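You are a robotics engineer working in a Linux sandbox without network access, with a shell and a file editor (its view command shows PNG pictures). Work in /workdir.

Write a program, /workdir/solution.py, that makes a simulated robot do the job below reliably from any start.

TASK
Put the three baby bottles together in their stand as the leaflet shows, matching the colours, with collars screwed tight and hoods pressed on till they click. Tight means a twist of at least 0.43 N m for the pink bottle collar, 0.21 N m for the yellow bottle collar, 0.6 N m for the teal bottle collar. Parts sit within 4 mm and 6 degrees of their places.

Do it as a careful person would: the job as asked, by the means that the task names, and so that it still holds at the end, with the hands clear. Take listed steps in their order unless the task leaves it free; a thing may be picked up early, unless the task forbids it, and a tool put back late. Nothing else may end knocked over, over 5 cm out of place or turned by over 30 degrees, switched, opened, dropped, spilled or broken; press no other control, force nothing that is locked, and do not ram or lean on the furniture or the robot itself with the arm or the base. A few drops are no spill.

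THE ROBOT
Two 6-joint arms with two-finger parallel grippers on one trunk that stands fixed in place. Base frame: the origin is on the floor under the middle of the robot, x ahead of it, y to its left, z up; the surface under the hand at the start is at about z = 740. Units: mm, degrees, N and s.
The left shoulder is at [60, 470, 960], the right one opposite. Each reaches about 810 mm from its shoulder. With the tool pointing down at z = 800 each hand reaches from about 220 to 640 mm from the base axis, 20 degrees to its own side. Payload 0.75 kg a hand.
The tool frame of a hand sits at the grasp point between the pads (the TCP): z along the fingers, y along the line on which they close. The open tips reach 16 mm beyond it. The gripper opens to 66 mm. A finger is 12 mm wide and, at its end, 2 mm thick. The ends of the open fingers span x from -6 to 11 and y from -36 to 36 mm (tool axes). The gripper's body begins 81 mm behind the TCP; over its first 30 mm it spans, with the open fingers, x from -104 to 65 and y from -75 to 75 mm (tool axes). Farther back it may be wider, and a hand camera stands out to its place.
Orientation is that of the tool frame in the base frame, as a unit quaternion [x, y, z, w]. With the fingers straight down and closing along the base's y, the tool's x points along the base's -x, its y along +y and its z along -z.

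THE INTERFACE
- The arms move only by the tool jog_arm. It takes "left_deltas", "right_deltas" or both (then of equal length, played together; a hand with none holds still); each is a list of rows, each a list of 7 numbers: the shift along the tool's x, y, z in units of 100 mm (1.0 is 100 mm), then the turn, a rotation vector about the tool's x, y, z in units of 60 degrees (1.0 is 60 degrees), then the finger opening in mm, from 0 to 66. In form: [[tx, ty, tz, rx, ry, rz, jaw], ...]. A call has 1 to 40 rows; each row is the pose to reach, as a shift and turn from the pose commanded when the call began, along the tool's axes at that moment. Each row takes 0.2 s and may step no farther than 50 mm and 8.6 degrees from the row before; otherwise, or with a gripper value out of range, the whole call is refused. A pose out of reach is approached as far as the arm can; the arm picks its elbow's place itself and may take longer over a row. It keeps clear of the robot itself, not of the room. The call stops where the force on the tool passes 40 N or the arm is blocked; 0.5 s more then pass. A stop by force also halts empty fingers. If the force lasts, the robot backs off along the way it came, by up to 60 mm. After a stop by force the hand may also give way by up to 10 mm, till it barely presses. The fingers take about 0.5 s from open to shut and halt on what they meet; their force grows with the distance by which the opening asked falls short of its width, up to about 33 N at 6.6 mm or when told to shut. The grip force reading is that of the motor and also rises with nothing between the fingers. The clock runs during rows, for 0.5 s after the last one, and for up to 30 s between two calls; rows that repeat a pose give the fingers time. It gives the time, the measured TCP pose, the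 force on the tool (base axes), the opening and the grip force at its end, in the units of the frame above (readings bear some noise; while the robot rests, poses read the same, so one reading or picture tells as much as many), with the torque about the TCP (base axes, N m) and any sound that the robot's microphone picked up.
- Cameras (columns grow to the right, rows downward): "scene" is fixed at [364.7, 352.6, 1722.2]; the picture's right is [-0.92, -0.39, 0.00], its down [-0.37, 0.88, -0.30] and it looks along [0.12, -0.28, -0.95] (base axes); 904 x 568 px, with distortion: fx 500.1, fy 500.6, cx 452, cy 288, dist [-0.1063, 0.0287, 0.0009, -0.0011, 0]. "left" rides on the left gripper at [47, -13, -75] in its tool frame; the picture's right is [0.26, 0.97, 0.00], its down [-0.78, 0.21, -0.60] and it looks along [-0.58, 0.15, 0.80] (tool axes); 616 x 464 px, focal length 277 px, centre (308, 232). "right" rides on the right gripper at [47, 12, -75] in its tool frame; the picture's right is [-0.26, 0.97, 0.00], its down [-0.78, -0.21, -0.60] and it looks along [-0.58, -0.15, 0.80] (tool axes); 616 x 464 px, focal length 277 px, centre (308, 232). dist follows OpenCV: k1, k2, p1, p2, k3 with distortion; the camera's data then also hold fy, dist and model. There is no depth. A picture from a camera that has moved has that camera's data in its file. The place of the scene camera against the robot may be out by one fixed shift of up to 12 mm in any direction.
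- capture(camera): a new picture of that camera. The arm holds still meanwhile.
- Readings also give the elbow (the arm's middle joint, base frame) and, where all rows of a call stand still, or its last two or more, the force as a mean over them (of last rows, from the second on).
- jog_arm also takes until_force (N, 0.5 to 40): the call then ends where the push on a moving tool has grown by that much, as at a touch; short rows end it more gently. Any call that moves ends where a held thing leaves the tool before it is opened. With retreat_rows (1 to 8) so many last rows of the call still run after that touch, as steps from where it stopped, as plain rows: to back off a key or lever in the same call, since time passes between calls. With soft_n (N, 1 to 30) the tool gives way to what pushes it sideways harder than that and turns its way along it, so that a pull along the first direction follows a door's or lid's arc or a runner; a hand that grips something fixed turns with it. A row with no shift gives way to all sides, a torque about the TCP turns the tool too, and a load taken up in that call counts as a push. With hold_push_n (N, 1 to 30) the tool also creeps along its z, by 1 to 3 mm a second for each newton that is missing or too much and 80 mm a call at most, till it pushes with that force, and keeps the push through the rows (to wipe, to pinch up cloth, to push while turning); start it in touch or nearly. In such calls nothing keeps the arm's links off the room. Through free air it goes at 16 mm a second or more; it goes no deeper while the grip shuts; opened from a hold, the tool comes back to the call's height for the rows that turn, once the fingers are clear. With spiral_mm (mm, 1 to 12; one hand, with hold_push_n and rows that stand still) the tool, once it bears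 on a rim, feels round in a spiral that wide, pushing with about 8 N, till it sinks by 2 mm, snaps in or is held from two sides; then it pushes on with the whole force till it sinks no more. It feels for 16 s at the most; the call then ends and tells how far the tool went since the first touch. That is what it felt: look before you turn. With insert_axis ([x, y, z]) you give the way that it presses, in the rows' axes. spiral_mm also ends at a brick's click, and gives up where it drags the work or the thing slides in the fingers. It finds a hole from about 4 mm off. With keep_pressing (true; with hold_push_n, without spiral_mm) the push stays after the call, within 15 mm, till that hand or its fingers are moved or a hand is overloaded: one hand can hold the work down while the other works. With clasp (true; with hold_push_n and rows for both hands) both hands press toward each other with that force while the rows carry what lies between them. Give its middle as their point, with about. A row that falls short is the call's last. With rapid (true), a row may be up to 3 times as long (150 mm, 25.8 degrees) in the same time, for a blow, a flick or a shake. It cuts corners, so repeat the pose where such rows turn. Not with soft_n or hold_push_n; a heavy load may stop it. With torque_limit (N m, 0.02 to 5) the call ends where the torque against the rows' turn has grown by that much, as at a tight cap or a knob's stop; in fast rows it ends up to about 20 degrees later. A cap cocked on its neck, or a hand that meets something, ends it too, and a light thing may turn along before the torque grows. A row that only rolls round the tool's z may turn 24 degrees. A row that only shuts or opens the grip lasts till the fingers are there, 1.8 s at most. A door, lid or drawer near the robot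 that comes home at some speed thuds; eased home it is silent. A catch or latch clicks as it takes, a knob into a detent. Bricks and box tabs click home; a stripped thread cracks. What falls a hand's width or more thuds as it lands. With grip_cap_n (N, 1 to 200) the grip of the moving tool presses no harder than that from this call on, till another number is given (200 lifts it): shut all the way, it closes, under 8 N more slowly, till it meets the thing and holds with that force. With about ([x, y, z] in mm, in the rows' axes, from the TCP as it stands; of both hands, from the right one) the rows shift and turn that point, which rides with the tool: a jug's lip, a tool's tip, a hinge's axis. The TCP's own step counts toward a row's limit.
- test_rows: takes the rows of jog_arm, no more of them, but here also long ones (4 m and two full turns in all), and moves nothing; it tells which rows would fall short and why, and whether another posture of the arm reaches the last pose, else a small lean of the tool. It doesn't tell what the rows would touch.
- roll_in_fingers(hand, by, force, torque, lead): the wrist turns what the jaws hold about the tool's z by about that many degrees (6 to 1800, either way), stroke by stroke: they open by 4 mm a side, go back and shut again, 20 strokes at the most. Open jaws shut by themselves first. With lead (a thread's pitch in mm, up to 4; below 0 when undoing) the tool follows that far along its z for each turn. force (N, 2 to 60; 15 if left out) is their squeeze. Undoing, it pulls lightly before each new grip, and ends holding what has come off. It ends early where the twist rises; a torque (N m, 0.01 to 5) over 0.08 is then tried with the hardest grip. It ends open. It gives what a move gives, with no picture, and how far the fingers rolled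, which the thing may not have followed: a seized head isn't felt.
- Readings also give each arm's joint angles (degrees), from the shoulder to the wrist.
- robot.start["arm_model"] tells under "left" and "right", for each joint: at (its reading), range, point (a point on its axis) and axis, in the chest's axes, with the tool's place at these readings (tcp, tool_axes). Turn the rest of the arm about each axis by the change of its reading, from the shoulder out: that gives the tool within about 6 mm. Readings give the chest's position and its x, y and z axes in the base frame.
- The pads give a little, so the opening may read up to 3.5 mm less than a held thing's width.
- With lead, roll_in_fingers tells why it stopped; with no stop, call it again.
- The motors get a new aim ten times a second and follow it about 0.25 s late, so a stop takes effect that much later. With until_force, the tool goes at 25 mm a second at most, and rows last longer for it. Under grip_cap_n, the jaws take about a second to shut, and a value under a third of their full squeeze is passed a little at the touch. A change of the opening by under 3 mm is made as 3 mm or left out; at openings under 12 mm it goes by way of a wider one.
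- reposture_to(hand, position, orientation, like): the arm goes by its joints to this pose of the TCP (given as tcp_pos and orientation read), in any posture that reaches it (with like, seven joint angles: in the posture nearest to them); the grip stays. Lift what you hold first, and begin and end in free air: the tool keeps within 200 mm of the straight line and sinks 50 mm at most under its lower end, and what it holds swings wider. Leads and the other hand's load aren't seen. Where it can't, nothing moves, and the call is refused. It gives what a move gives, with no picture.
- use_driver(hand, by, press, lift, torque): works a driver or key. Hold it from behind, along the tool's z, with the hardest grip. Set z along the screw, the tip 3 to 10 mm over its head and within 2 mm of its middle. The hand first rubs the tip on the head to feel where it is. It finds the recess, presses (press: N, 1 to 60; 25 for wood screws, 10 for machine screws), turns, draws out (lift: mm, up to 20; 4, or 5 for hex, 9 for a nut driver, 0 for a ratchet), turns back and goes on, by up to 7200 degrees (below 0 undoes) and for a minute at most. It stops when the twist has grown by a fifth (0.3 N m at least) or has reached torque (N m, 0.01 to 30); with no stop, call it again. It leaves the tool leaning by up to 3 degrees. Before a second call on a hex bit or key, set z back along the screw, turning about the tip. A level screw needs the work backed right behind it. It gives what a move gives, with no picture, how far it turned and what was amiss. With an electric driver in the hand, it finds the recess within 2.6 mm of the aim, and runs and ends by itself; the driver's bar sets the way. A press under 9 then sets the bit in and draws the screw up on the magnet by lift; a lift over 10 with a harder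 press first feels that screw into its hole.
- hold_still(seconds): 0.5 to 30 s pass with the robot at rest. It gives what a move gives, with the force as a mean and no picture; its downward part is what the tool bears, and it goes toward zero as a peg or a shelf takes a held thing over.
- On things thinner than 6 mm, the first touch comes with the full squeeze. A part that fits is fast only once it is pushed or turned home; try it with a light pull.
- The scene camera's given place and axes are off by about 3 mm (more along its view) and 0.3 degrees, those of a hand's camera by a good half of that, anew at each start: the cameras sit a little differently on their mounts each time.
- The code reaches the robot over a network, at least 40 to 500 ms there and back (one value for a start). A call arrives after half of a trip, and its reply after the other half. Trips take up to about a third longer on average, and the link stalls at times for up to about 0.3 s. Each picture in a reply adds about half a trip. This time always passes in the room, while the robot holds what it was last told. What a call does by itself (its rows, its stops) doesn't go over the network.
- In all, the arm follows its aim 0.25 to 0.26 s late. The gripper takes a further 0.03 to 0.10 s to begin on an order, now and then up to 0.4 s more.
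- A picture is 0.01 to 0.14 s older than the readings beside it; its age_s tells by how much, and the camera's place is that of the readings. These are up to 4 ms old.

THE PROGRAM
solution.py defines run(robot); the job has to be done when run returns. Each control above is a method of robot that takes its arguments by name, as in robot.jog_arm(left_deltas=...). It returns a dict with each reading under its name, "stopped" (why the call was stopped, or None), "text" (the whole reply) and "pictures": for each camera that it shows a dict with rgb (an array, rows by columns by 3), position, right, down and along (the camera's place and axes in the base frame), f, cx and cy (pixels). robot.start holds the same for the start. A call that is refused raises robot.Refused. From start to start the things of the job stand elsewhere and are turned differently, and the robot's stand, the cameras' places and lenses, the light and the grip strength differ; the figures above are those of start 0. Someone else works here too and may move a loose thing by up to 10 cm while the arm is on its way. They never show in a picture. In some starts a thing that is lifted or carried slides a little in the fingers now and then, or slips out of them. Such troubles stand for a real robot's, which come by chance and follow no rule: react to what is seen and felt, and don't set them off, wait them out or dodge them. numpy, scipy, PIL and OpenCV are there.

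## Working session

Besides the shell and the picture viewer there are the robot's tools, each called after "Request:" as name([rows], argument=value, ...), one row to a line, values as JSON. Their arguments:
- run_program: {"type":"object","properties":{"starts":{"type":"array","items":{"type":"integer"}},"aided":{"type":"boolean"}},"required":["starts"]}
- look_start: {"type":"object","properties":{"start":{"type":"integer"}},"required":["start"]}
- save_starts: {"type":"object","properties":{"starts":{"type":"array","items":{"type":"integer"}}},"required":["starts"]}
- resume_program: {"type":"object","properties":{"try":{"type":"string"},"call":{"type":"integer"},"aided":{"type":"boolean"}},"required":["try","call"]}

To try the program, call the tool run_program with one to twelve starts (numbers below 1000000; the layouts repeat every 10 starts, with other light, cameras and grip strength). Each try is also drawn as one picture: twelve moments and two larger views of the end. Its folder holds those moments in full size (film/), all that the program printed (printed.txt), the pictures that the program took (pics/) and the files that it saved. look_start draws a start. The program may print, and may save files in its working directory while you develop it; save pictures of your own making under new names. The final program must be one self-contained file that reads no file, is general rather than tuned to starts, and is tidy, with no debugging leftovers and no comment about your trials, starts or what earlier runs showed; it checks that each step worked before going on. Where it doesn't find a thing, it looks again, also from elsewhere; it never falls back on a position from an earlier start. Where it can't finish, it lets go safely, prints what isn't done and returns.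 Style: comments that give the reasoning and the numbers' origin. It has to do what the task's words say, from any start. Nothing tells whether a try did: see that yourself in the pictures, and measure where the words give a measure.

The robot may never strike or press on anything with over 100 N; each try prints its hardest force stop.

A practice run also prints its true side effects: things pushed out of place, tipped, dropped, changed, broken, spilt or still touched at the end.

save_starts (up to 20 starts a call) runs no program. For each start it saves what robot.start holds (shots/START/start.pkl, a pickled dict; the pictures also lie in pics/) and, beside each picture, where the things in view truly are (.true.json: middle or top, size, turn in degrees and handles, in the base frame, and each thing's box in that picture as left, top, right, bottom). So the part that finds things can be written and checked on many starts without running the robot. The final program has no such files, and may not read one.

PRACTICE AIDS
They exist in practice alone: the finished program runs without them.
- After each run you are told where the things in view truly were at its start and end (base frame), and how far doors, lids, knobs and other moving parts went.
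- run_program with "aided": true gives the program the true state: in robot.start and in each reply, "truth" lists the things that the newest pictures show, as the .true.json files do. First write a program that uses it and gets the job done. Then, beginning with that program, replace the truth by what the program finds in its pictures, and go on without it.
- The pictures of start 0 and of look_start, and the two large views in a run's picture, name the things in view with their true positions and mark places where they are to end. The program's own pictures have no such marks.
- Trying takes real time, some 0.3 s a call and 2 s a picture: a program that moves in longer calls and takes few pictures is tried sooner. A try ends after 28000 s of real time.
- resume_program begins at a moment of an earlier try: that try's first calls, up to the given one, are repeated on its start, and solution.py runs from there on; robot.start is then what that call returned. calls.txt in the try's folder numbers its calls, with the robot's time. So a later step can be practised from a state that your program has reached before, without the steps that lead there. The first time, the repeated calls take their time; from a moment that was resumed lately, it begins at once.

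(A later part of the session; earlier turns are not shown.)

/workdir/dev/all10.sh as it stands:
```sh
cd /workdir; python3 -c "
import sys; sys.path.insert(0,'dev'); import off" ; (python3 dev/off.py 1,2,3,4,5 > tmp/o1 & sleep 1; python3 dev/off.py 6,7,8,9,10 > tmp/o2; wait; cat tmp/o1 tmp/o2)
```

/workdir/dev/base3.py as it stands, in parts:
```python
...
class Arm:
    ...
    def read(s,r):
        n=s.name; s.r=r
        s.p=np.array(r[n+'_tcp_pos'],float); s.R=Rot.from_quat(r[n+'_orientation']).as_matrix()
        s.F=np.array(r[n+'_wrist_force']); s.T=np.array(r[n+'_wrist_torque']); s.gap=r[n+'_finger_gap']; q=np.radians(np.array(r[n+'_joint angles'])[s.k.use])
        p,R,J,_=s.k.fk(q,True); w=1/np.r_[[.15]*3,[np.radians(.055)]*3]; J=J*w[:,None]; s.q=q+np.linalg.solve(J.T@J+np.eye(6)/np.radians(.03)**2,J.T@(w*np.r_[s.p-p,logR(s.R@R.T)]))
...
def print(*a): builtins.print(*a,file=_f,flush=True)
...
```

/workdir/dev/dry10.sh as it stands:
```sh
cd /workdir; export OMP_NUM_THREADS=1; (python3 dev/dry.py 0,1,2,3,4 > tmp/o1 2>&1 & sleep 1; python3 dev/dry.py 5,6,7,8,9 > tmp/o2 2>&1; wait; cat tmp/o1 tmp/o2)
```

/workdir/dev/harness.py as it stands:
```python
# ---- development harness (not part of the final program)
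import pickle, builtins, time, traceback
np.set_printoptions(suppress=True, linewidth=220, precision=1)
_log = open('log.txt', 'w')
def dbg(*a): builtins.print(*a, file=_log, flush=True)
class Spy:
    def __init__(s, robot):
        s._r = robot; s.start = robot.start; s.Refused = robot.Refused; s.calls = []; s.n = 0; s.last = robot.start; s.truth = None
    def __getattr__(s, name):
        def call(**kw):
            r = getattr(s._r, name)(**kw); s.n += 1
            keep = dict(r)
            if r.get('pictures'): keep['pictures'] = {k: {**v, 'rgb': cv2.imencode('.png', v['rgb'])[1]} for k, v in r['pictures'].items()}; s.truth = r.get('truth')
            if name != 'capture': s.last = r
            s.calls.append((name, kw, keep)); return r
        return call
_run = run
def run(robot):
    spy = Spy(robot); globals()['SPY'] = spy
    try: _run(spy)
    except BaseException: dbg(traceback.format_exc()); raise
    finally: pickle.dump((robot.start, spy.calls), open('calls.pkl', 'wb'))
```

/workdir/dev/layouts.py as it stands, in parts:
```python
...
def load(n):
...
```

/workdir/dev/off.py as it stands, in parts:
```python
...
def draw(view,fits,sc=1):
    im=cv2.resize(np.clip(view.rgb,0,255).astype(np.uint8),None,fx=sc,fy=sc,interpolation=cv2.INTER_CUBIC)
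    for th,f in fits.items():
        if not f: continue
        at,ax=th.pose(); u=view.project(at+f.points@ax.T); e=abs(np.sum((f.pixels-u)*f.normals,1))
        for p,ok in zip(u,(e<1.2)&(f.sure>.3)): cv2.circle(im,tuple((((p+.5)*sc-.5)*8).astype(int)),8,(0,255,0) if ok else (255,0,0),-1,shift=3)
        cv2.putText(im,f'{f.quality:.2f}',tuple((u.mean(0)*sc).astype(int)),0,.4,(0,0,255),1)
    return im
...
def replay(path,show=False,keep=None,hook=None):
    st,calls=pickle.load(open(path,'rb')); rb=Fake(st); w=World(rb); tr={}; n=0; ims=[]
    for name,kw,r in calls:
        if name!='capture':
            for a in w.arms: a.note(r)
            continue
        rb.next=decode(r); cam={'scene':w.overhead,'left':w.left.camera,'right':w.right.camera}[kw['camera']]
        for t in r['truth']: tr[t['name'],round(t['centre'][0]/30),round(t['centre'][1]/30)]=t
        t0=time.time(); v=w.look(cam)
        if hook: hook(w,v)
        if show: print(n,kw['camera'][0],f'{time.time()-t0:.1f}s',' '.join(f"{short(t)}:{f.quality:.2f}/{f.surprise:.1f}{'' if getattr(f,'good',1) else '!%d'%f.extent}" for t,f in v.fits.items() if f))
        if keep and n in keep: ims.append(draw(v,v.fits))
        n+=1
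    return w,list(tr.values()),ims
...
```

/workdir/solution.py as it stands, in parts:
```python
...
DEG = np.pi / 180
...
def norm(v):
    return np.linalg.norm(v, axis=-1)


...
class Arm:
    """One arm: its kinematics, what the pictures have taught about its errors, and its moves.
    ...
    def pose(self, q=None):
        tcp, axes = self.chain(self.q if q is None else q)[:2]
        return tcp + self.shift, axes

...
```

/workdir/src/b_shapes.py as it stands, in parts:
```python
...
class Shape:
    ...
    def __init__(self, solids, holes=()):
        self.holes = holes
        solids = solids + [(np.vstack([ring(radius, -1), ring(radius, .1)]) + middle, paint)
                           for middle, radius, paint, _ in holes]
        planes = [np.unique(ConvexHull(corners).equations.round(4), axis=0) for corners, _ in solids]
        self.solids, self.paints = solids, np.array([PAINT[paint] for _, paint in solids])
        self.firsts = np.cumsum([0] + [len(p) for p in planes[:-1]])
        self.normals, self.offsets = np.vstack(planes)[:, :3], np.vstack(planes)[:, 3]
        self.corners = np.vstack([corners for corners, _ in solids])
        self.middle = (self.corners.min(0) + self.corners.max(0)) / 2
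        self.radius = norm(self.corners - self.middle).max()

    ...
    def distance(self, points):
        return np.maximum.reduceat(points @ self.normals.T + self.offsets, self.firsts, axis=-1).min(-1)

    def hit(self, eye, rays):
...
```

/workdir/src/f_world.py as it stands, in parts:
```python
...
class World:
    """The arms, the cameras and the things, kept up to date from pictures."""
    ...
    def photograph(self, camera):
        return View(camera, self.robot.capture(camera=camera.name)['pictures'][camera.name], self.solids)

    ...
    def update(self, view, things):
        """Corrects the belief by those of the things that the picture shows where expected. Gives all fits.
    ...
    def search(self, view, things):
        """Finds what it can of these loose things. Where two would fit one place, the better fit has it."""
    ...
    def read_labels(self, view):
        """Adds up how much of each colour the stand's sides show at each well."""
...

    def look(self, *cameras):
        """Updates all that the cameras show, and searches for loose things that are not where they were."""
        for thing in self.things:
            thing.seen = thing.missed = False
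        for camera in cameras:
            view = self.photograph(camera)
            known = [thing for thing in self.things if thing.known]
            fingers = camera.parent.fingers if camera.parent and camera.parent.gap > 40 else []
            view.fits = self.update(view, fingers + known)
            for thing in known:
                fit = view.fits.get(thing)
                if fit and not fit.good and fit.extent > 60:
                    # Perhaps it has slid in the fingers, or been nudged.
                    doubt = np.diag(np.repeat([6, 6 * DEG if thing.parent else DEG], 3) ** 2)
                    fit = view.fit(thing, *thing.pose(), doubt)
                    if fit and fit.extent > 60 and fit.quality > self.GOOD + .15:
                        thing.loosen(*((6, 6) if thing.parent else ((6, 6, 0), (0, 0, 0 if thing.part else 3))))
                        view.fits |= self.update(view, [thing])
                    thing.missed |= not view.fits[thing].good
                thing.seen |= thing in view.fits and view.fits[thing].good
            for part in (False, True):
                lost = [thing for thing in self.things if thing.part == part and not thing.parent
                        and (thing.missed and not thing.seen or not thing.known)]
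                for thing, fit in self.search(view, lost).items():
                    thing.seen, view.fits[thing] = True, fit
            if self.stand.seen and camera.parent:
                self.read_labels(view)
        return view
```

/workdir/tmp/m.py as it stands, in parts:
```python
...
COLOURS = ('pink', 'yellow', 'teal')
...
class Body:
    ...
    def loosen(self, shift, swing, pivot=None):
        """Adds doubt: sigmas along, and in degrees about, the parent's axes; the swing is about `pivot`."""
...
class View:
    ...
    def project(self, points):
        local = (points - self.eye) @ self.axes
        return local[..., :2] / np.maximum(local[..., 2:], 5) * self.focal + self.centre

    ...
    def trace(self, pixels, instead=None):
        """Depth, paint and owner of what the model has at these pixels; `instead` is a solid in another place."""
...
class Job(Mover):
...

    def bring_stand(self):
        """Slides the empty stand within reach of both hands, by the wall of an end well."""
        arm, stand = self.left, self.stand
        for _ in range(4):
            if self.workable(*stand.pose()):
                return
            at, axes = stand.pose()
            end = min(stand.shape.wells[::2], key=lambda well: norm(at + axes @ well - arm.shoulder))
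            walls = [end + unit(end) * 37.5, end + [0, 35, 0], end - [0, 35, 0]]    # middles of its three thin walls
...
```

View /workdir/tmp/a.png

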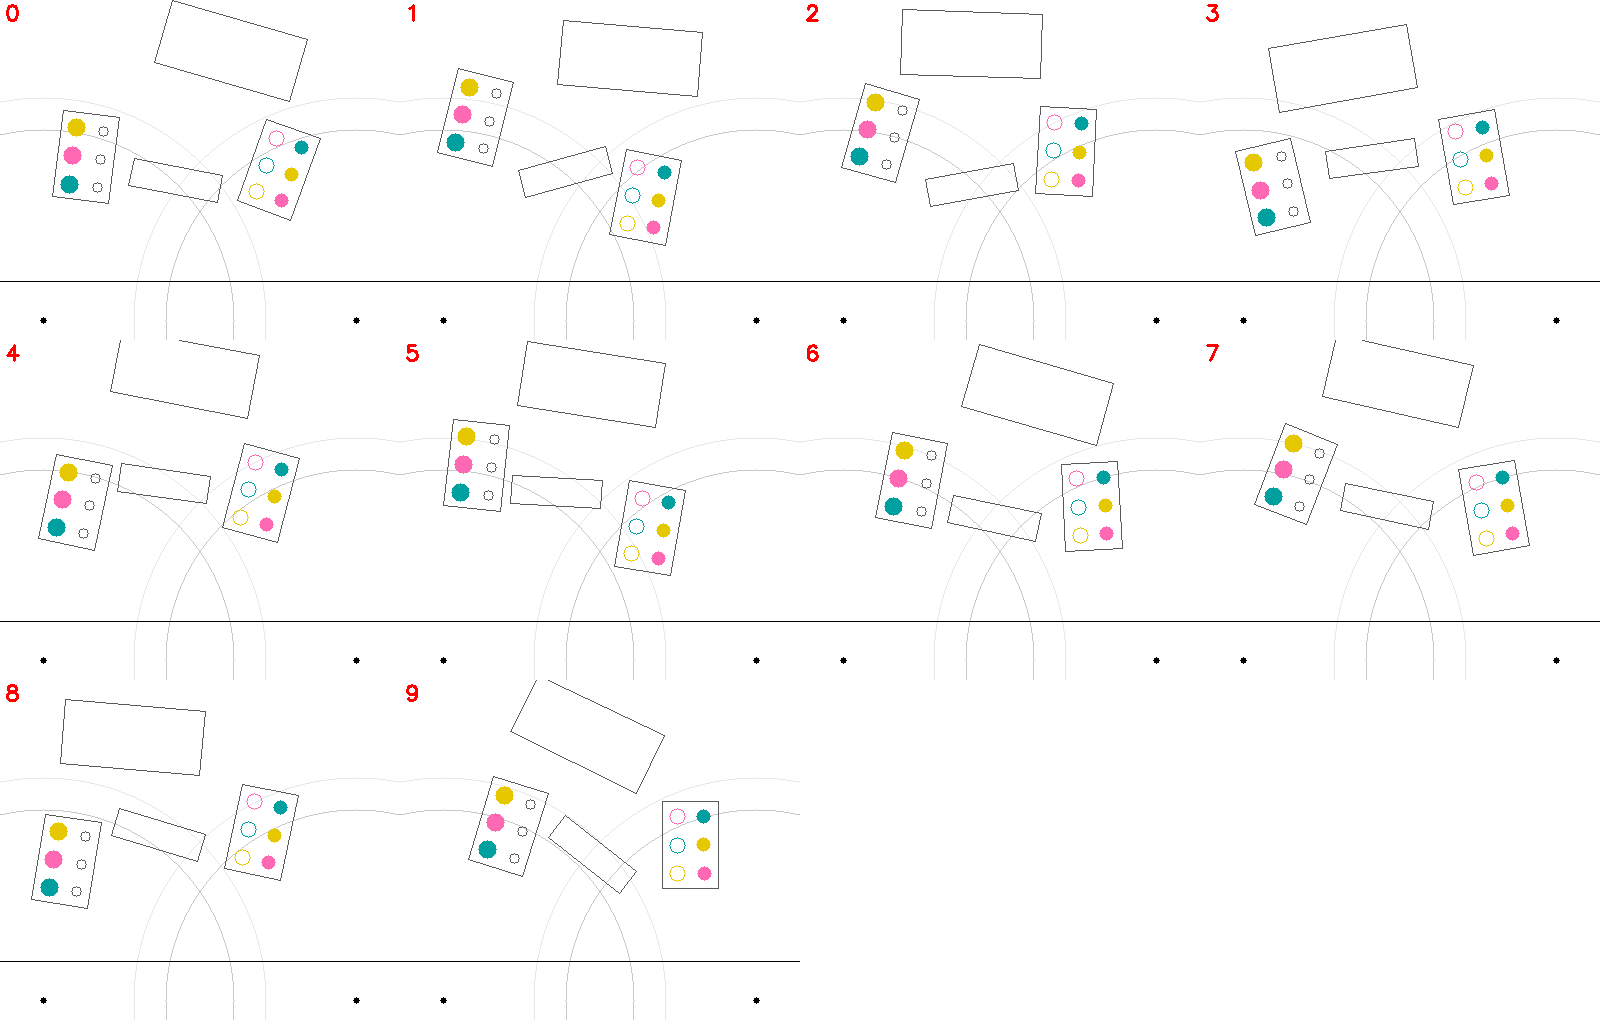

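```bash
cd /workdir && export OMP_NUM_THREADS=1 && python3 - <<'E'
import re
p='src/b_shapes.py'; s=open(p).read()
s=s.replace("""        self.middle = (self.corners.min(0) + self.corners.max(0)) / 2
""","""        self.middle, self.half = (self.corners.min(0) + self.corners.max(0)) / 2, np.ptp(self.corners, axis=0) / 2
""")
s=s.replace("""        return np.maximum.reduceat(points @ self.normals.T + self.offsets, self.firsts, axis=-1).min(-1)
""","""        \"\"\"Never more than the true distance; the bounding box cuts off the reach of sharp corners.\"\"\"
        planes = np.maximum.reduceat(points @ self.normals.T + self.offsets, self.firsts, axis=-1).min(-1)
        return np.maximum(planes, (abs(points - self.middle) - self.half).max(-1))
""")
open(p,'w').write(s)
E
sh dev/dry10.sh; python3 - <<'E'
import pickle
st,calls=pickle.load(open('/workdir/runs/014_start5/calls.pkl','rb'))
print(st.keys())
for n,k,r in calls[:5]: print(n,r.keys()); print(r['text'][:1500]); print(r.get('truth'))
E
```

```text
0 stand [345.  90. 740.] -10 0 ok {'rows': 1483} 9s
1 stand [345.  90. 740.] -10 1 ok {'rows': 1507} 9s
2 stand [345.  90. 740.] -10 2 ok {'rows': 1519} 8s
3 stand [345.  90. 740.] -10 3 ok {'rows': 1482} 9s
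4 stand [345.  90. 740.] -10 4 ok {'rows': 1490} 8s
5 stand [345.  90. 740.] -10 5 ok {'rows': 1511} 9s
6 stand [345.  90. 740.] -10 6 ok {'rows': 1517} 10s
7 stand [345.  90. 740.] -10 7 ok {'rows': 1528} 9s
8 stand [345.  90. 740.] -10 8 ok {'rows': 1491} 8s
9 stand [345.  90. 740.] -10 9 ok {'rows': 1492} 11s
dict_keys(['stopped', 'text', 'clock', 'left_tcp_pos', 'left_orientation', 'left_wrist_force', 'left_wrist_torque', 'left_finger_gap', 'left_grip_force', 'left_joint angles', 'left_elbow', 'right_tcp_pos', 'right_orientation', 'right_wrist_force', 'right_wrist_torque', 'right_finger_gap', 'right_grip_force', 'right_joint angles', 'right_elbow', 'chest position', 'chest axes', 'truth', 'pictures', 'arm_model'])
jog_arm dict_keys(['stopped', 'text', 'clock', 'left_tcp_pos', 'left_orientation', 'left_wrist_force', 'left_wrist_torque', 'left_finger_gap', 'left_grip_force', 'left_joint angles', 'left_elbow', 'right_tcp_pos', 'right_orientation', 'right_wrist_force', 'right_wrist_torque', 'right_finger_gap', 'right_grip_force', 'right_joint angles', 'right_elbow', "left joints allow a turn about the tool's z of", 'chest position', 'chest axes', 'truth', 'pictures'])
clock: 3.0
left_tcp_pos: [297.9, 498.6, 1022.0]
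left_orientation: [-0.045, 0.999, -0.003, 0.004]
left_wrist_force: [5.8, -0.1, 3.4]
left_wrist_torque: [0.0, 0.17, -0.03]
left_finger_gap: 65.9
left_grip_force: 0.1
left_joint angles: [-7.3, -22.4, 0.0, 119.8, 0.5, 82.3, -2.1]
left_elbow: [1.0, 462.9, 1260.2]
right_tcp_pos: [285.5, -55.0, 1082.2]
right_orientation: [0.0, 1.0, -0.004, -0.002]
right_wrist_force: [0.1, -0.3, -1.4]
right_wrist_torque: [0.13, -0.09, -0.02]
right_finger_gap: 65.9
right_grip_force: 0.1
right_joint angles: [61.5, 25.9, 0.0, 49.1, 0.0, 105.6, 61.4]
right_elbow: [148.0, -308.1, 1203.9]
left joints allow a turn about the tool's z of: [170.0, -170.0]
chest position: [-0.0, -0.1, 960.0]
chest axes: [[1.0, 0.0, 0.0], [0.0, 1.0, 0.0], [0.0, 0.0, 1.0]]
[{'name': 'wooden bottle stand', 'centre': [564.0, 130.0, 758.0], 'size': [270.0, 84.0, 36.0], 'yaw': -93.0, 'tilt': 0, 'foot_top_z': [740.0, 776.0]}, {'name': 'pink baby bottle', 'centre': [648.0, 410.0, 804.0], 'size': [54.0, 54.0, 118.0], 'yaw': -96.0, 'tilt': 0, 'foot_top_z': [745.0, 863.0]}, {'name': 'bottle teat', 'centre': [554.0, 336.0, 766.0], 'size': [35.0, 35.0, 43.0], 'yaw': -96.0, 'tilt': 0, 'foot_top_z': [745.0, 788.0]}, {'name': 'yellow baby bottle', 'centre': [732.0, 401.0, 804.0], 'size': [54.0, 54.0, 118.0], 'yaw': -71.0, 'tilt': 0, 'foot_top_z': [745.0, 863.0]}, {'name': 'bottle teat', 'centre': [639.0, 326.0, 766.0], 'size': [35.0, 35.0, 43.0], 'yaw': -96.0, 'tilt': 0, 'foot_top_z': [745.0, 788.0]}, {'name': 'teal baby bottle', 'centre': [563.0, 419.0, 804.0], 'size': [54.0, 54.0, 118.0], 'yaw': -46.0, 'tilt': 0, 'foot_top_z': [745.0, 863.0]}, {'name': 'bottle teat', 'centre': [723.0, 317.0, 766.0], 'size': [35.0, 35.0, 43.0], 'yaw': -96.0, 'tilt': 0, 'foot_top_z': [745.0, 788.0]}, {'name': 'pink bottle collar', 'centre': [546.0, -126.0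, 755.0], 'size': [48.0, 48.0, 20.0], 'yaw': -100.0, 'tilt': 0, 'foot_top_z': [745.0, 765.0]}, {'name': 'pink bottle hood', 'centre': [364.0, -174.0, 766.0], 'size': [46.0, 46.0, 43.0], 'yaw': -100.0, 'tilt': 0, 'foot_top_z': [745.0, 788.0]}, {'name': 'yellow bottle collar', 'centre': [379.0, -95.0, 755.0], 'size': [48.0, 48.0, 20.0], 'yaw': -100.0, 'tilt': 0, 'foot_top_z': [745.0, 765.0]}, {'name': 'yellow bottle hood', 'centre': [448.0, -189.0, 766.0], 'size': [46.0, 46.0, 43.0], 'yaw': -100.0, 'tilt': 0, 'foot_top_z': [745.0, 788.0]}, {'name': 'teal bottle collar', 'centre': [462.0, -110.0, 755.0], 'size': [48.0, 48.0, 20.0], 'yaw': -100.0, 'tilt': 0, 'foot_top_z': [745.0, 765.0]}, {'name': 'teal bottle hood', 'centre': [532.0, -204.0, 766.0], 'size': [46.0, 46.0, 43.0], 'yaw': -100.0, 'tilt': 0, 'foot_top_z': [745.0, 788.0]}, {'name': 'drying tray', 'centre': [455.0, -150.0, 747.0], 'size': [170.0, 260.0, 14.0], 'yaw': -100.0, 'tilt': 0, 'foot_top_z': [740.0, 754.0]}]
jog_arm dict_keys(['stopped', 'text', 'clock', 'left_tcp_pos', 'left_orientation', 'left_wrist_force', 'left_wrist_torque', 'left_finger_gap', 'left_grip_force', 'left_joint angles', 'left_elbow', 'right_tcp_pos', 'right_orientation', 'right_wrist_force', 'right_wrist_torque', 'right_finger_gap', 'right_grip_force', 'right_joint angles', 'right_elbow', "right joints allow a turn about the tool's z of", 'chest position', 'chest axes', 'truth', 'pictures'])
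clock: 8.2
left_tcp_pos: [297.9, 499.2, 1021.1]
left_orientation: [-0.045, 0.999, -0.003, 0.004]
left_wrist_force: [6.1, 0.2, 1.9]
left_wrist_torque: [0.04, 0.15, 0.0]
left_finger_gap: 65.9
left_grip_force: 0.0
left_joint angles: [-7.4, -22.4, 0.0, 119.9, 0.5, 82.1, -2.3]
left_elbow: [0.9, 462.0, 1259.9]
right_tcp_pos: [298.0, -499.6, 1019.9]
right_orientation: [0.044, 0.999, 0.008, 0.0]
right_wrist_force: [6.4, -0.6, 2.8]
right_wrist_torque: [0.01, 0.19, 0.01]
right_finger_gap: 65.9
right_grip_force: 0.1
right_joint angles: [-7.9, -22.0, 0.0, 119.8, 0.9, 82.3, -3.1]
right_elbow: [3.1, -462.2, 1259.9]
right joints allow a turn about the tool's z of: [170.0, -170.0]
chest position: [-0.0, -0.1, 960.0]
chest axes: [[1.0, 0.0, 0.0], [0.0, 1.0, 0.0], [0.0, 0.0, 1.0]]
[{'name': 'wooden bottle stand', 'centre': [564.0, 130.0, 758.0], 'size': [270.0, 84.0, 36.0], 'yaw': -93.0, 'tilt': 0, 'foot_top_z': [740.0, 776.0]}, {'name': 'pink baby bottle', 'centre': [648.0, 410.0, 804.0], 'size': [54.0, 54.0, 118.0], 'yaw': -96.0, 'tilt': 0, 'foot_top_z': [745.0, 863.0]}, {'name': 'bottle teat', 'centre': [554.0, 336.0, 766.0], 'size': [35.0, 35.0, 43.0], 'yaw': -96.0, 'tilt': 0, 'foot_top_z': [745.0, 788.0]}, {'name': 'yellow baby bottle', 'centre': [732.0, 401.0, 804.0], 'size': [54.0, 54.0, 118.0], 'yaw': -71.0, 'tilt': 0, 'foot_top_z': [745.0, 863.0]}, {'name': 'bottle teat', 'centre': [639.0, 326.0, 766.0], 'size': [35.0, 35.0, 43.0], 'yaw': -96.0, 'tilt': 0, 'foot_top_z': [745.0, 788.0]}, {'name': 'teal baby bottle', 'centre': [563.0, 419.0, 804.0], 'size': [54.0, 54.0, 118.0], 'yaw': -46.0, 'tilt': 0, 'foot_top_z': [745.0, 863.0]}, {'name': 'bottle teat', 'centre': [723.0, 317.0, 766.0], 'size': [35.0, 35.0, 43.0], 'yaw': -96.0, 'tilt': 0, 'foot_top_z': [745.0, 788.0]}, {'name': 'pink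 bottle collar', 'centre': [546.0, -126.0, 755.0], 'size': [48.0, 48.0, 20.0], 'yaw': -100.0, 'tilt': 0, 'foot_top_z': [745.0, 765.0]}, {'name': 'pink bottle hood', 'centre': [364.0, -174.0, 766.0], 'size': [46.0, 46.0, 43.0], 'yaw': -100.0, 'tilt': 0, 'foot_top_z': [745.0, 788.0]}, {'name': 'yellow bottle collar', 'centre': [379.0, -95.0, 755.0], 'size': [48.0, 48.0, 20.0], 'yaw': -100.0, 'tilt': 0, 'foot_top_z': [745.0, 765.0]}, {'name': 'yellow bottle hood', 'centre': [448.0, -189.0, 766.0], 'size': [46.0, 46.0, 43.0], 'yaw': -100.0, 'tilt': 0, 'foot_top_z': [745.0, 788.0]}, {'name': 'teal bottle collar', 'centre': [462.0, -110.0, 755.0], 'size': [48.0, 48.0, 20.0], 'yaw': -100.0, 'tilt': 0, 'foot_top_z': [745.0, 765.0]}, {'name': 'teal bottle hood', 'centre': [532.0, -204.0, 766.0], 'size': [46.0, 46.0, 43.0], 'yaw': -100.0, 'tilt': 0, 'foot_top_z': [745.0, 788.0]}]
capture dict_keys(['stopped', 'text', 'taken', 'truth', 'pictures'])
taken
[{'name': 'wooden bottle stand', 'centre': [564.0, 130.0, 758.0], 'size': [270.0, 84.0, 36.0], 'yaw': -93.0, 'tilt': 0, 'foot_top_z': [740.0, 776.0]}, {'name': 'pink baby bottle', 'centre': [648.0, 410.0, 804.0], 'size': [54.0, 54.0, 118.0], 'yaw': -96.0, 'tilt': 0, 'foot_top_z': [745.0, 863.0]}, {'name': 'bottle teat', 'centre': [554.0, 336.0, 766.0], 'size': [35.0, 35.0, 43.0], 'yaw': -96.0, 'tilt': 0, 'foot_top_z': [745.0, 788.0]}, {'name': 'yellow baby bottle', 'centre': [732.0, 401.0, 804.0], 'size': [54.0, 54.0, 118.0], 'yaw': -71.0, 'tilt': 0, 'foot_top_z': [745.0, 863.0]}, {'name': 'bottle teat', 'centre': [639.0, 326.0, 766.0], 'size': [35.0, 35.0, 43.0], 'yaw': -96.0, 'tilt': 0, 'foot_top_z': [745.0, 788.0]}, {'name': 'teal baby bottle', 'centre': [563.0, 419.0, 804.0], 'size': [54.0, 54.0, 118.0], 'yaw': -46.0, 'tilt': 0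, 'foot_top_z': [745.0, 863.0]}, {'name': 'bottle teat', 'centre': [723.0, 317.0, 766.0], 'size': [35.0, 35.0, 43.0], 'yaw': -96.0, 'tilt': 0, 'foot_top_z': [745.0, 788.0]}, {'name': 'pink bottle collar', 'centre': [546.0, -126.0, 755.0], 'size': [48.0, 48.0, 20.0], 'yaw': -100.0, 'tilt': 0, 'foot_top_z': [745.0, 765.0]}, {'name': 'pink bottle hood', 'centre': [364.0, -174.0, 766.0], 'size': [46.0, 46.0, 43.0], 'yaw': -100.0, 'tilt': 0, 'foot_top_z': [745.0, 788.0]}, {'name': 'yellow bottle collar', 'centre': [379.0, -95.0, 755.0], 'size': [48.0, 48.0, 20.0], 'yaw': -100.0, 'tilt': 0, 'foot_top_z': [745.0, 765.0]}, {'name': 'yellow bottle hood', 'centre': [448.0, -189.0, 766.0], 'size': [46.0, 46.0, 43.0], 'yaw': -100.0, 'tilt': 0, 'foot_top_z': [745.0, 788.0]}, {'name': 'teal bottle collar', 'centre': [462.0, -110.0, 755.0], 'size': [48.0, 48.0, 20.0], 'yaw': -100.0, 'tilt': 0, 'foot_top_z': [745.0, 765.0]}, {'name': 'teal bottle hood', 'centre': [532.0, -204.0, 766.0], 'size': [46.0, 46.0, 43.0], 'yaw': -100.0, 'tilt': 0, 'foot_top_z': [745.0, 788.0]}]
jog_arm dict_keys(['stopped', 'text', 'clock', 'left_tcp_pos', 'left_orientation', 'left_wrist_force', 'left_wrist_torque', 'left_finger_gap', 'left_grip_force', 'left_joint angles', 'left_elbow', 'right_tcp_pos', 'right_orientation', 'right_wrist_force', 'right_wrist_torque', 'right_finger_gap', 'right_grip_force', 'right_joint angles', 'right_elbow', "left joints allow a turn about the tool's z of", 'chest position', 'chest axes', 'truth', 'pictures'])
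clock: 12.3
left_tcp_pos: [601.1, 391.4, 956.1]
left_orientation: [0.499, 0.863, -0.049, 0.066]
left_wrist_force: [-12.3, 1.2, -2.1]
left_wrist_torque: [0.05, -0.05, 0.0]
left_finger_gap: 30.1
left_grip_force: 0.1
left_joint angles: [5.3, 37.8, 0.0, 53.7, 8.3, 84.2, -55.4]
left_elbow: [289.8, 448.9, 1161.0]
right_tcp_pos: [298.0, -499.7, 1019.9]
right_orientation: [0.044, 0.999, 0.008, 0.0]
right_wrist_force: [6.8, -0.5, 3.2]
right_wrist_torque: [-0.03, 0.22, -0.02]
right_finger_gap: 65.9
right_grip_force: 0.0
right_joint angles: [-7.9, -22.0, 0.0, 119.8, 0.9, 82.3, -3.1]
right_elbow: [3.1, -462.2, 1259.9]
left joints allow a turn about the tool's z of: [120.0, -230.0]
chest position: [-0.0, -0.1, 960.0]
chest axes: [[1.0, 0.0, 0.0], [0.0, 1.0, 0.0], [0.0, 0.0, 1.0]]
[{'name': 'wooden bottle stand', 'centre': [564.0, 130.0, 758.0], 'size': [270.0, 84.0, 36.0], 'yaw': -93.0, 'tilt': 0, 'foot_top_z': [740.0, 776.0]}, {'name': 'pink baby bottle', 'centre': [648.0, 410.0, 804.0], 'size': [54.0, 54.0, 118.0], 'yaw': -96.0, 'tilt': 0, 'foot_top_z': [745.0, 863.0]}, {'name': 'bottle teat', 'centre': [554.0, 336.0, 766.0], 'size': [35.0, 35.0, 43.0], 'yaw': -96.0, 'tilt': 0, 'foot_top_z': [745.0, 788.0]}, {'name': 'yellow baby bottle', 'centre': [732.0, 401.0, 804.0], 'size': [54.0, 54.0, 118.0], 'yaw': -71.0, 'tilt': 0, 'foot_top_z': [745.0, 863.0]}, {'name': 'bottle teat', 'centre': [639.0, 326.0, 766.0], 'size': [35.0, 35.0, 43.0], 'yaw': -96.0, 'tilt': 0, 'foot_top_z': [745.0, 788.0]}, {'name': 'teal baby bottle', 'centre': [563.0, 419.0, 804.0], 'size': [54.0, 54.0, 118.0], 'yaw': -46.0, 'tilt': 0, 'foot_top_z': [745.0, 863.0]}, {'name': 'bottle teat', 'centre': [723.0, 317.0, 766.0], 'size': [35.0, 35.0, 43.0], 'yaw': -96.0, 'tilt': 0, 'foot_top_z': [745.0, 788.0]}, {'name':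 'pink bottle collar', 'centre': [546.0, -126.0, 755.0], 'size': [48.0, 48.0, 20.0], 'yaw': -100.0, 'tilt': 0, 'foot_top_z': [745.0, 765.0]}, {'name': 'pink bottle hood', 'centre': [364.0, -174.0, 766.0], 'size': [46.0, 46.0, 43.0], 'yaw': -100.0, 'tilt': 0, 'foot_top_z': [745.0, 788.0]}, {'name': 'yellow bottle collar', 'centre': [379.0, -95.0, 755.0], 'size': [48.0, 48.0, 20.0], 'yaw': -100.0, 'tilt': 0, 'foot_top_z': [745.0, 765.0]}, {'name': 'yellow bottle hood', 'centre': [448.0, -189.0, 766.0], 'size': [46.0, 46.0, 43.0], 'yaw': -100.0, 'tilt': 0, 'foot_top_z': [745.0, 788.0]}, {'name': 'teal bottle collar', 'centre': [462.0, -110.0, 755.0], 'size': [48.0, 48.0, 20.0], 'yaw': -100.0, 'tilt': 0, 'foot_top_z': [745.0, 765.0]}, {'name': 'teal bottle hood', 'centre': [532.0, -204.0, 766.0], 'size': [46.0, 46.0, 43.0], 'yaw': -100.0, 'tilt': 0, 'foot_top_z': [745.0, 788.0]}, {'name': 'drying tray', 'centre': [643.0, 370.0, 747.0], 'size': [170.0, 260.0, 14.0], 'yaw': -96.0, 'tilt': 0, 'foot_top_z': [740.0, 754.0]}]
capture dict_keys(['stopped', 'text', 'taken', 'truth', 'pictures'])
taken
[{'name': 'wooden bottle stand', 'centre': [564.0, 130.0, 758.0], 'size': [270.0, 84.0, 36.0], 'yaw': -93.0, 'tilt': 0, 'foot_top_z': [740.0, 776.0]}, {'name': 'pink baby bottle', 'centre': [648.0, 410.0, 804.0], 'size': [54.0, 54.0, 118.0], 'yaw': -96.0, 'tilt': 0, 'foot_top_z': [745.0, 863.0]}, {'name': 'bottle teat', 'centre': [554.0, 336.0, 766.0], 'size': [35.0, 35.0, 43.0], 'yaw': -96.0, 'tilt': 0, 'foot_top_z': [745.0, 788.0]}, {'name': 'yellow baby bottle', 'centre': [732.0, 401.0, 804.0], 'size': [54.0, 54.0, 118.0], 'yaw': -71.0, 'tilt': 0, 'foot_top_z': [745.0, 863.0]}, {'name': 'bottle teat', 'centre': [639.0, 326.0, 766.0], 'size': [35.0, 35.0, 43.0], 'yaw': -96.0, 'tilt':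 0, 'foot_top_z': [745.0, 788.0]}, {'name': 'teal baby bottle', 'centre': [563.0, 419.0, 804.0], 'size': [54.0, 54.0, 118.0], 'yaw': -46.0, 'tilt': 0, 'foot_top_z': [745.0, 863.0]}, {'name': 'bottle teat', 'centre': [723.0, 317.0, 766.0], 'size': [35.0, 35.0, 43.0], 'yaw': -96.0, 'tilt': 0, 'foot_top_z': [745.0, 788.0]}, {'name': 'pink bottle collar', 'centre': [546.0, -126.0, 755.0], 'size': [48.0, 48.0, 20.0], 'yaw': -100.0, 'tilt': 0, 'foot_top_z': [745.0, 765.0]}, {'name': 'pink bottle hood', 'centre': [364.0, -174.0, 766.0], 'size': [46.0, 46.0, 43.0], 'yaw': -100.0, 'tilt': 0, 'foot_top_z': [745.0, 788.0]}, {'name': 'yellow bottle collar', 'centre': [379.0, -95.0, 755.0], 'size': [48.0, 48.0, 20.0], 'yaw': -100.0, 'tilt': 0, 'foot_top_z': [745.0, 765.0]}, {'name': 'yellow bottle hood', 'centre': [448.0, -189.0, 766.0], 'size': [46.0, 46.0, 43.0], 'yaw': -100.0, 'tilt': 0, 'foot_top_z': [745.0, 788.0]}, {'name': 'teal bottle collar', 'centre': [462.0, -110.0, 755.0], 'size': [48.0, 48.0, 20.0], 'yaw': -100.0, 'tilt': 0, 'foot_top_z': [745.0, 765.0]}, {'name': 'teal bottle hood', 'centre': [532.0, -204.0, 766.0], 'size': [46.0, 46.0, 43.0], 'yaw': -100.0, 'tilt': 0, 'foot_top_z': [745.0, 788.0]}, {'name': 'drying tray', 'centre': [643.0, 370.0, 747.0], 'size': [170.0, 260.0, 14.0], 'yaw': -96.0, 'tilt': 0, 'foot_top_z': [740.0, 754.0]}]
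```

```bash
cd /workdir && cat > dev/trace.py <<'E'
# ---- development tracing (not part of the final program)
import os
os.makedirs('ov', exist_ok=True)
def short(th): return ''.join(w[0] for w in th.name.split()) if ' ' in th.name else th.name[:2]
def f1(v, n=1): return '(' + ','.join(f'{x:.{n}f}' for x in v) + ')'
def truth_of(th, tr):
    c = [t for t in tr or [] if (th.name.split()[-1] == t['name'].split()[-1]) and (th.paint not in COLOURS or th.paint in t['name'])]
    mid = th.pose()[0] + th.pose()[1] @ th.shape.middle
    return min(c, key=lambda t: norm(np.array(t['centre']) - mid)) if c else None
def overlay(view):
    im = np.clip(view.rgb, 0, 255).astype(np.uint8).copy()
    for th, f in view.fits.items():
        if not f: continue
        at, ax = th.pose(); u = view.project(at + f.points @ ax.T); e = abs(np.sum((f.pixels - u) * f.normals, 1))
        for p, ok in zip(u, (e < 1.2) & (f.sure > .3)):
            if abs(p).max() < 3000: cv2.circle(im, tuple((p * 8).astype(int).tolist()), 6, (0, 255, 0) if ok else (255, 0, 0), -1, shift=3)
        if abs(u).max() < 3000: cv2.putText(im, f'{f.quality:.2f}', tuple(u.mean(0).astype(int).tolist()), 0, .4, (0, 0, 255), 1)
    return im
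_study = World.study
def study(s, camera, *a, **k):
    t0 = time.process_time(); view = _study(s, camera, *a, **k)
    out = []
    for th, f in view.fits.items():
        if not f: continue
        w = f"{short(th)}:{f.quality:.2f}".replace('0.', '.') + ('' if getattr(f, 'good', 1) else f'!{f.extent:.0f}/{f.surprise:.0f}')
        if th.name != 'finger' and th.known:
            t = truth_of(th, SPY.truth)
            if t:
                at, ax = th.pose(); e = at + ax @ th.shape.middle - t['centre']; tilt = np.arccos(np.clip(ax[2, 2], -1, 1)) / DEG
                if th in FOCUS or th.parent in s.arms or norm(e) > 5: w += f1(e) + (f'<{tilt:.1f}/{t["tilt"]}>' if max(tilt, t['tilt']) > 1.5 else '')
        out.append(w)
    dbg(f'#{SPY.n} look {camera.name} {time.process_time() - t0:.1f}s', ' '.join(out))
    cv2.imwrite(f'ov/{SPY.n:03d}.jpg', overlay(view)[..., ::-1], [1, 88])
    return view
World.study = study
FOCUS = []
_jog = Arm.jog
def jog(s, rows, **o):
    r = _jog(s, rows, **o); at, ax = s.pose()
    heard = ' '.join(l for l in s.reply['text'].splitlines() if l.startswith('heard'))
    dbg(f'#{SPY.n} {s.name[0].upper()} t={s.reply["clock"]:.0f} n={len(rows)} {f1(at)} q6={s.read[5] / DEG:.0f} F{f1(s.force, 0)} T{f1(s.torque, 2)} gap {s.gap:.1f}', o or '', r or '', heard)
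    return r
Arm.jog = jog
def traced(name):
    f = getattr(Job, name)
    def g(s, *a, **k):
        things = [x for x in a if isinstance(x, Thing)] + [x.held for x in a if isinstance(x, Arm) and x.held]
        things += [d[x] for x in a if isinstance(x, str) and x in COLOURS for d in (s.bottles, s.collars, s.hoods)]
        old = FOCUS[:]; FOCUS[:] = things + [s.stand]
        dbg(f'== {name}', *[getattr(x, 'name', x) for x in a if not isinstance(x, (np.ndarray, dict))], *[t.name for t in things[-1:]], f'#{SPY.n}')
        try: return f(s, *a, **k)
        except Failed as e: dbg('!! FAILED', name, e); raise
        finally: FOCUS[:] = old
    setattr(Job, name, g)
for _n in ('survey', 'bring_stand', 'take', 'put', 'tighten', 'press', 'watch', 'recover', 'find', 'check', 'let_go', 'set_upright'):
    if hasattr(Job, _n): traced(_n)
E
python3 - <<'E'
p='/workdir/src/f_world.py'; s=open(p).read()
a=s.index("    def look(self, *cameras):")
s=s[:a]+'''    def study(self, camera):
        """Updates all that a new picture shows, and searches it for loose things that are not where they were."""
        view = self.photograph(camera)
        known = [thing for thing in self.things if thing.known]
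        fingers = camera.parent.fingers if camera.parent and camera.parent.gap > 40 else []
        view.fits = self.update(view, fingers + known)
        for thing in known:
            fit = view.fits.get(thing)
            if fit and not fit.good and fit.extent > 60:
                # Perhaps it has slid in the fingers, or been nudged.
                doubt = np.diag(np.repeat([6, 6 * DEG if thing.parent else DEG], 3) ** 2)
                fit = view.fit(thing, *thing.pose(), doubt)
                if fit and fit.extent > 60 and fit.quality > self.GOOD + .15:
                    thing.loosen(*((6, 6) if thing.parent else ((6, 6, 0), (0, 0, 0 if thing.part else 3))))
                    view.fits |= self.update(view, [thing])
                thing.missed |= not view.fits[thing].good
            thing.seen |= thing in view.fits and view.fits[thing].good
        for part in (False, True):
            lost = [thing for thing in self.things if thing.part == part and not thing.parent
                    and (thing.missed and not thing.seen or not thing.known)]
            for thing, fit in self.search(view, lost).items():
                thing.seen, view.fits[thing] = True, fit
        if self.stand.seen and camera.parent:
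            self.read_labels(view)
        return view

    def look(self, *cameras):
        for thing in self.things:
            thing.seen = thing.missed = False
        return [self.study(camera) for camera in cameras]
'''
open(p,'w').write(s)
p='/workdir/dev/off.py'; s=open(p).read()
s=s.replace("v=w.look(cam)","v=w.look(cam)[0]"); open(p,'w').write(s)
E
cat > dev/build.sh <<'E'
cd /workdir; if [ "$1" = final ]; then cat src/*.py > solution.py; else cat src/*.py dev/harness.py dev/trace.py > solution.py; fi; python3 -m py_compile solution.py
E
sh dev/build.sh; sh dev/all10.sh 2>&1 | cut -c1-200
```

```text
shift [-0.7 -3.4] -0.01 missing [] tr0.6 tr0.7 st0.7 pc0.6 yc0.2 tc0.6 ph1.0 yh0.4 th0.3 pb0.7 yb0.4 tb0.4 te0.9 te0.4 te0.5
shift [0.  2.6] 0.11 missing [] tr0.7 tr0.4 st0.8 pc0.8 yc0.7 tc0.3 ph0.7 yh0.6 th0.8 pb0.4 yb0.5 tb0.8 te1.0 te0.7 te0.2
shift [-4.5 -7.8] 0.30 missing ['teal bottle'] tr0.5 tr0.5 st0.6 pc0.4 yc0.2 tc0.7 ph0.6 yh0.6 th0.6 pb0.3 yb0.2 te0.4 te0.5 te0.2
shift [-4.   0.4] 0.09 missing [] tr0.9 tr1.1 st0.4 pc1.0 yc0.5 tc1.1 ph0.6 yh0.3 th0.8 pb0.9 yb0.6 tb0.4 te0.2 te0.7 te0.8
shift [-3.9 -2.1] -0.03 missing [] tr0.6 tr0.6 st0.2 pc0.1 yc0.8 tc0.7 ph0.6 yh0.8 th1.0 pb0.6 yb1.0 tb0.9 te1.0 te0.9 te0.3
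shift [-0.1 -7.5] 0.22 missing [] tr0.2 tr0.7 st0.4 pc0.3 yc0.2 tc0.3 ph1.3 yh0.6 th0.4 pb0.5 yb0.9 tb0.5 te0.3 te0.8 te0.9
shift [-0.8  4.4] 0.04 missing [] tr1.4 tr0.9 st0.1 pc0.7 yc0.7 tc0.7 ph0.7 yh0.8 th1.0 pb0.7 yb0.2 tb0.4 te0.9 te0.7 te0.6
shift [-4.2 -4.4] 0.14 missing [] tr0.9 tr1.2 st0.4 pc0.6 yc0.7 tc0.4 ph0.3 yh0.5 th0.5 pb0.2 yb0.3 tb0.9 te1.1 te0.5 te0.6
shift [ 4.3 -6. ] 0.37 missing [] tr0.7 tr0.7 st0.3 pc0.6 yc0.2 tc0.3 ph0.7 yh0.8 th0.3 pb0.3 yb0.4 tb0.8 te0.7 te0.2 te0.4
shift [ 2.2 -0.4] 0.24 missing [] tr0.5 tr0.8 st0.6 pc0.6 yc0.7 tc0.1 ph1.0 yh0.2 th1.0 pb0.7 yb0.7 tb0.8 te0.7 te0.2 te0.5
```

Request:
run_program(starts=[0], aided=true)

```text
start 0: the program ran to its end; ended at 228 s after 119 calls; force stops 0; side effects: feeder teat2 is still touched; picture: runs/015_start0/film.png
truly, at the start (base frame, mm): wooden bottle stand middle [478.0, 73.0, 758.0], turned -101.0 degrees; pink baby bottle middle [553.0, 382.0, 804.0], turned -97.0 degrees; bottle teat middle [458.0, 309.0, 766.0], turned -97.0 degrees; yellow baby bottle middle [637.0, 372.0, 804.0], turned -72.0 degrees; bottle teat middle [543.0, 299.0, 766.0], turned -97.0 degrees; teal baby bottle middle [468.0, 392.0, 804.0], turned -47.0 degrees; bottle teat middle [627.0, 289.0, 766.0], turned -97.0 degrees; pink bottle collar middle [605.0, -228.0, 755.0], turned -110.0 degrees; pink bottle hood middle [418.0, -244.0, 766.0], turned -110.0 degrees; yellow bottle collar middle [445.0, -169.0, 755.0], turned -110.0 degrees; yellow bottle hood middle [497.0, -274.0, 766.0], turned -110.0 degrees; teal bottle collar middle [525.0, -199.0, 755.0], turned -110.0 degrees; teal bottle hood middle [577.0, -303.0, 766.0], turned -110.0 degrees; drying tray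 middle [548.0, 342.0, 747.0], turned -97.0 degrees; drying tray middle [511.0, -236.0, 747.0], turned -110.0 degrees
truly, at the end (base frame, mm): wooden bottle stand middle [347.0, 89.0, 758.0], turned -10.0 degrees; pink baby bottle middle [261.0, 104.0, 805.0], turned -147.0 degrees; bottle teat middle [458.0, 309.0, 766.0], turned -97.0 degrees; yellow baby bottle middle [348.0, 88.0, 805.0], turned -100.0 degrees; bottle teat middle [349.0, 88.0, 878.0], turned -129.0 degrees; teal baby bottle middle [435.0, 74.0, 805.0], turned -82.0 degrees; bottle teat middle [262.0, 103.0, 912.0], turned -139.0 degrees; pink bottle collar middle [605.0, -228.0, 755.0], turned -110.0 degrees; pink bottle hood middle [418.0, -244.0, 766.0], turned -110.0 degrees; yellow bottle collar middle [445.0, -169.0, 755.0], turned -110.0 degrees; yellow bottle hood middle [497.0, -274.0, 766.0], turned -110.0 degrees; teal bottle collar middle [525.0, -199.0, 755.0], turned -110.0 degrees; teal bottle hood middle [577.0, -303.0, 766.0], turned -110.0 degrees; drying tray middle [511.0, -236.0, 747.0], turned -110.0 degrees; drying tray middle [548.0, 342.0, 747.0], turned -97.0 degrees
Not done: the teat is not in the fingers
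```

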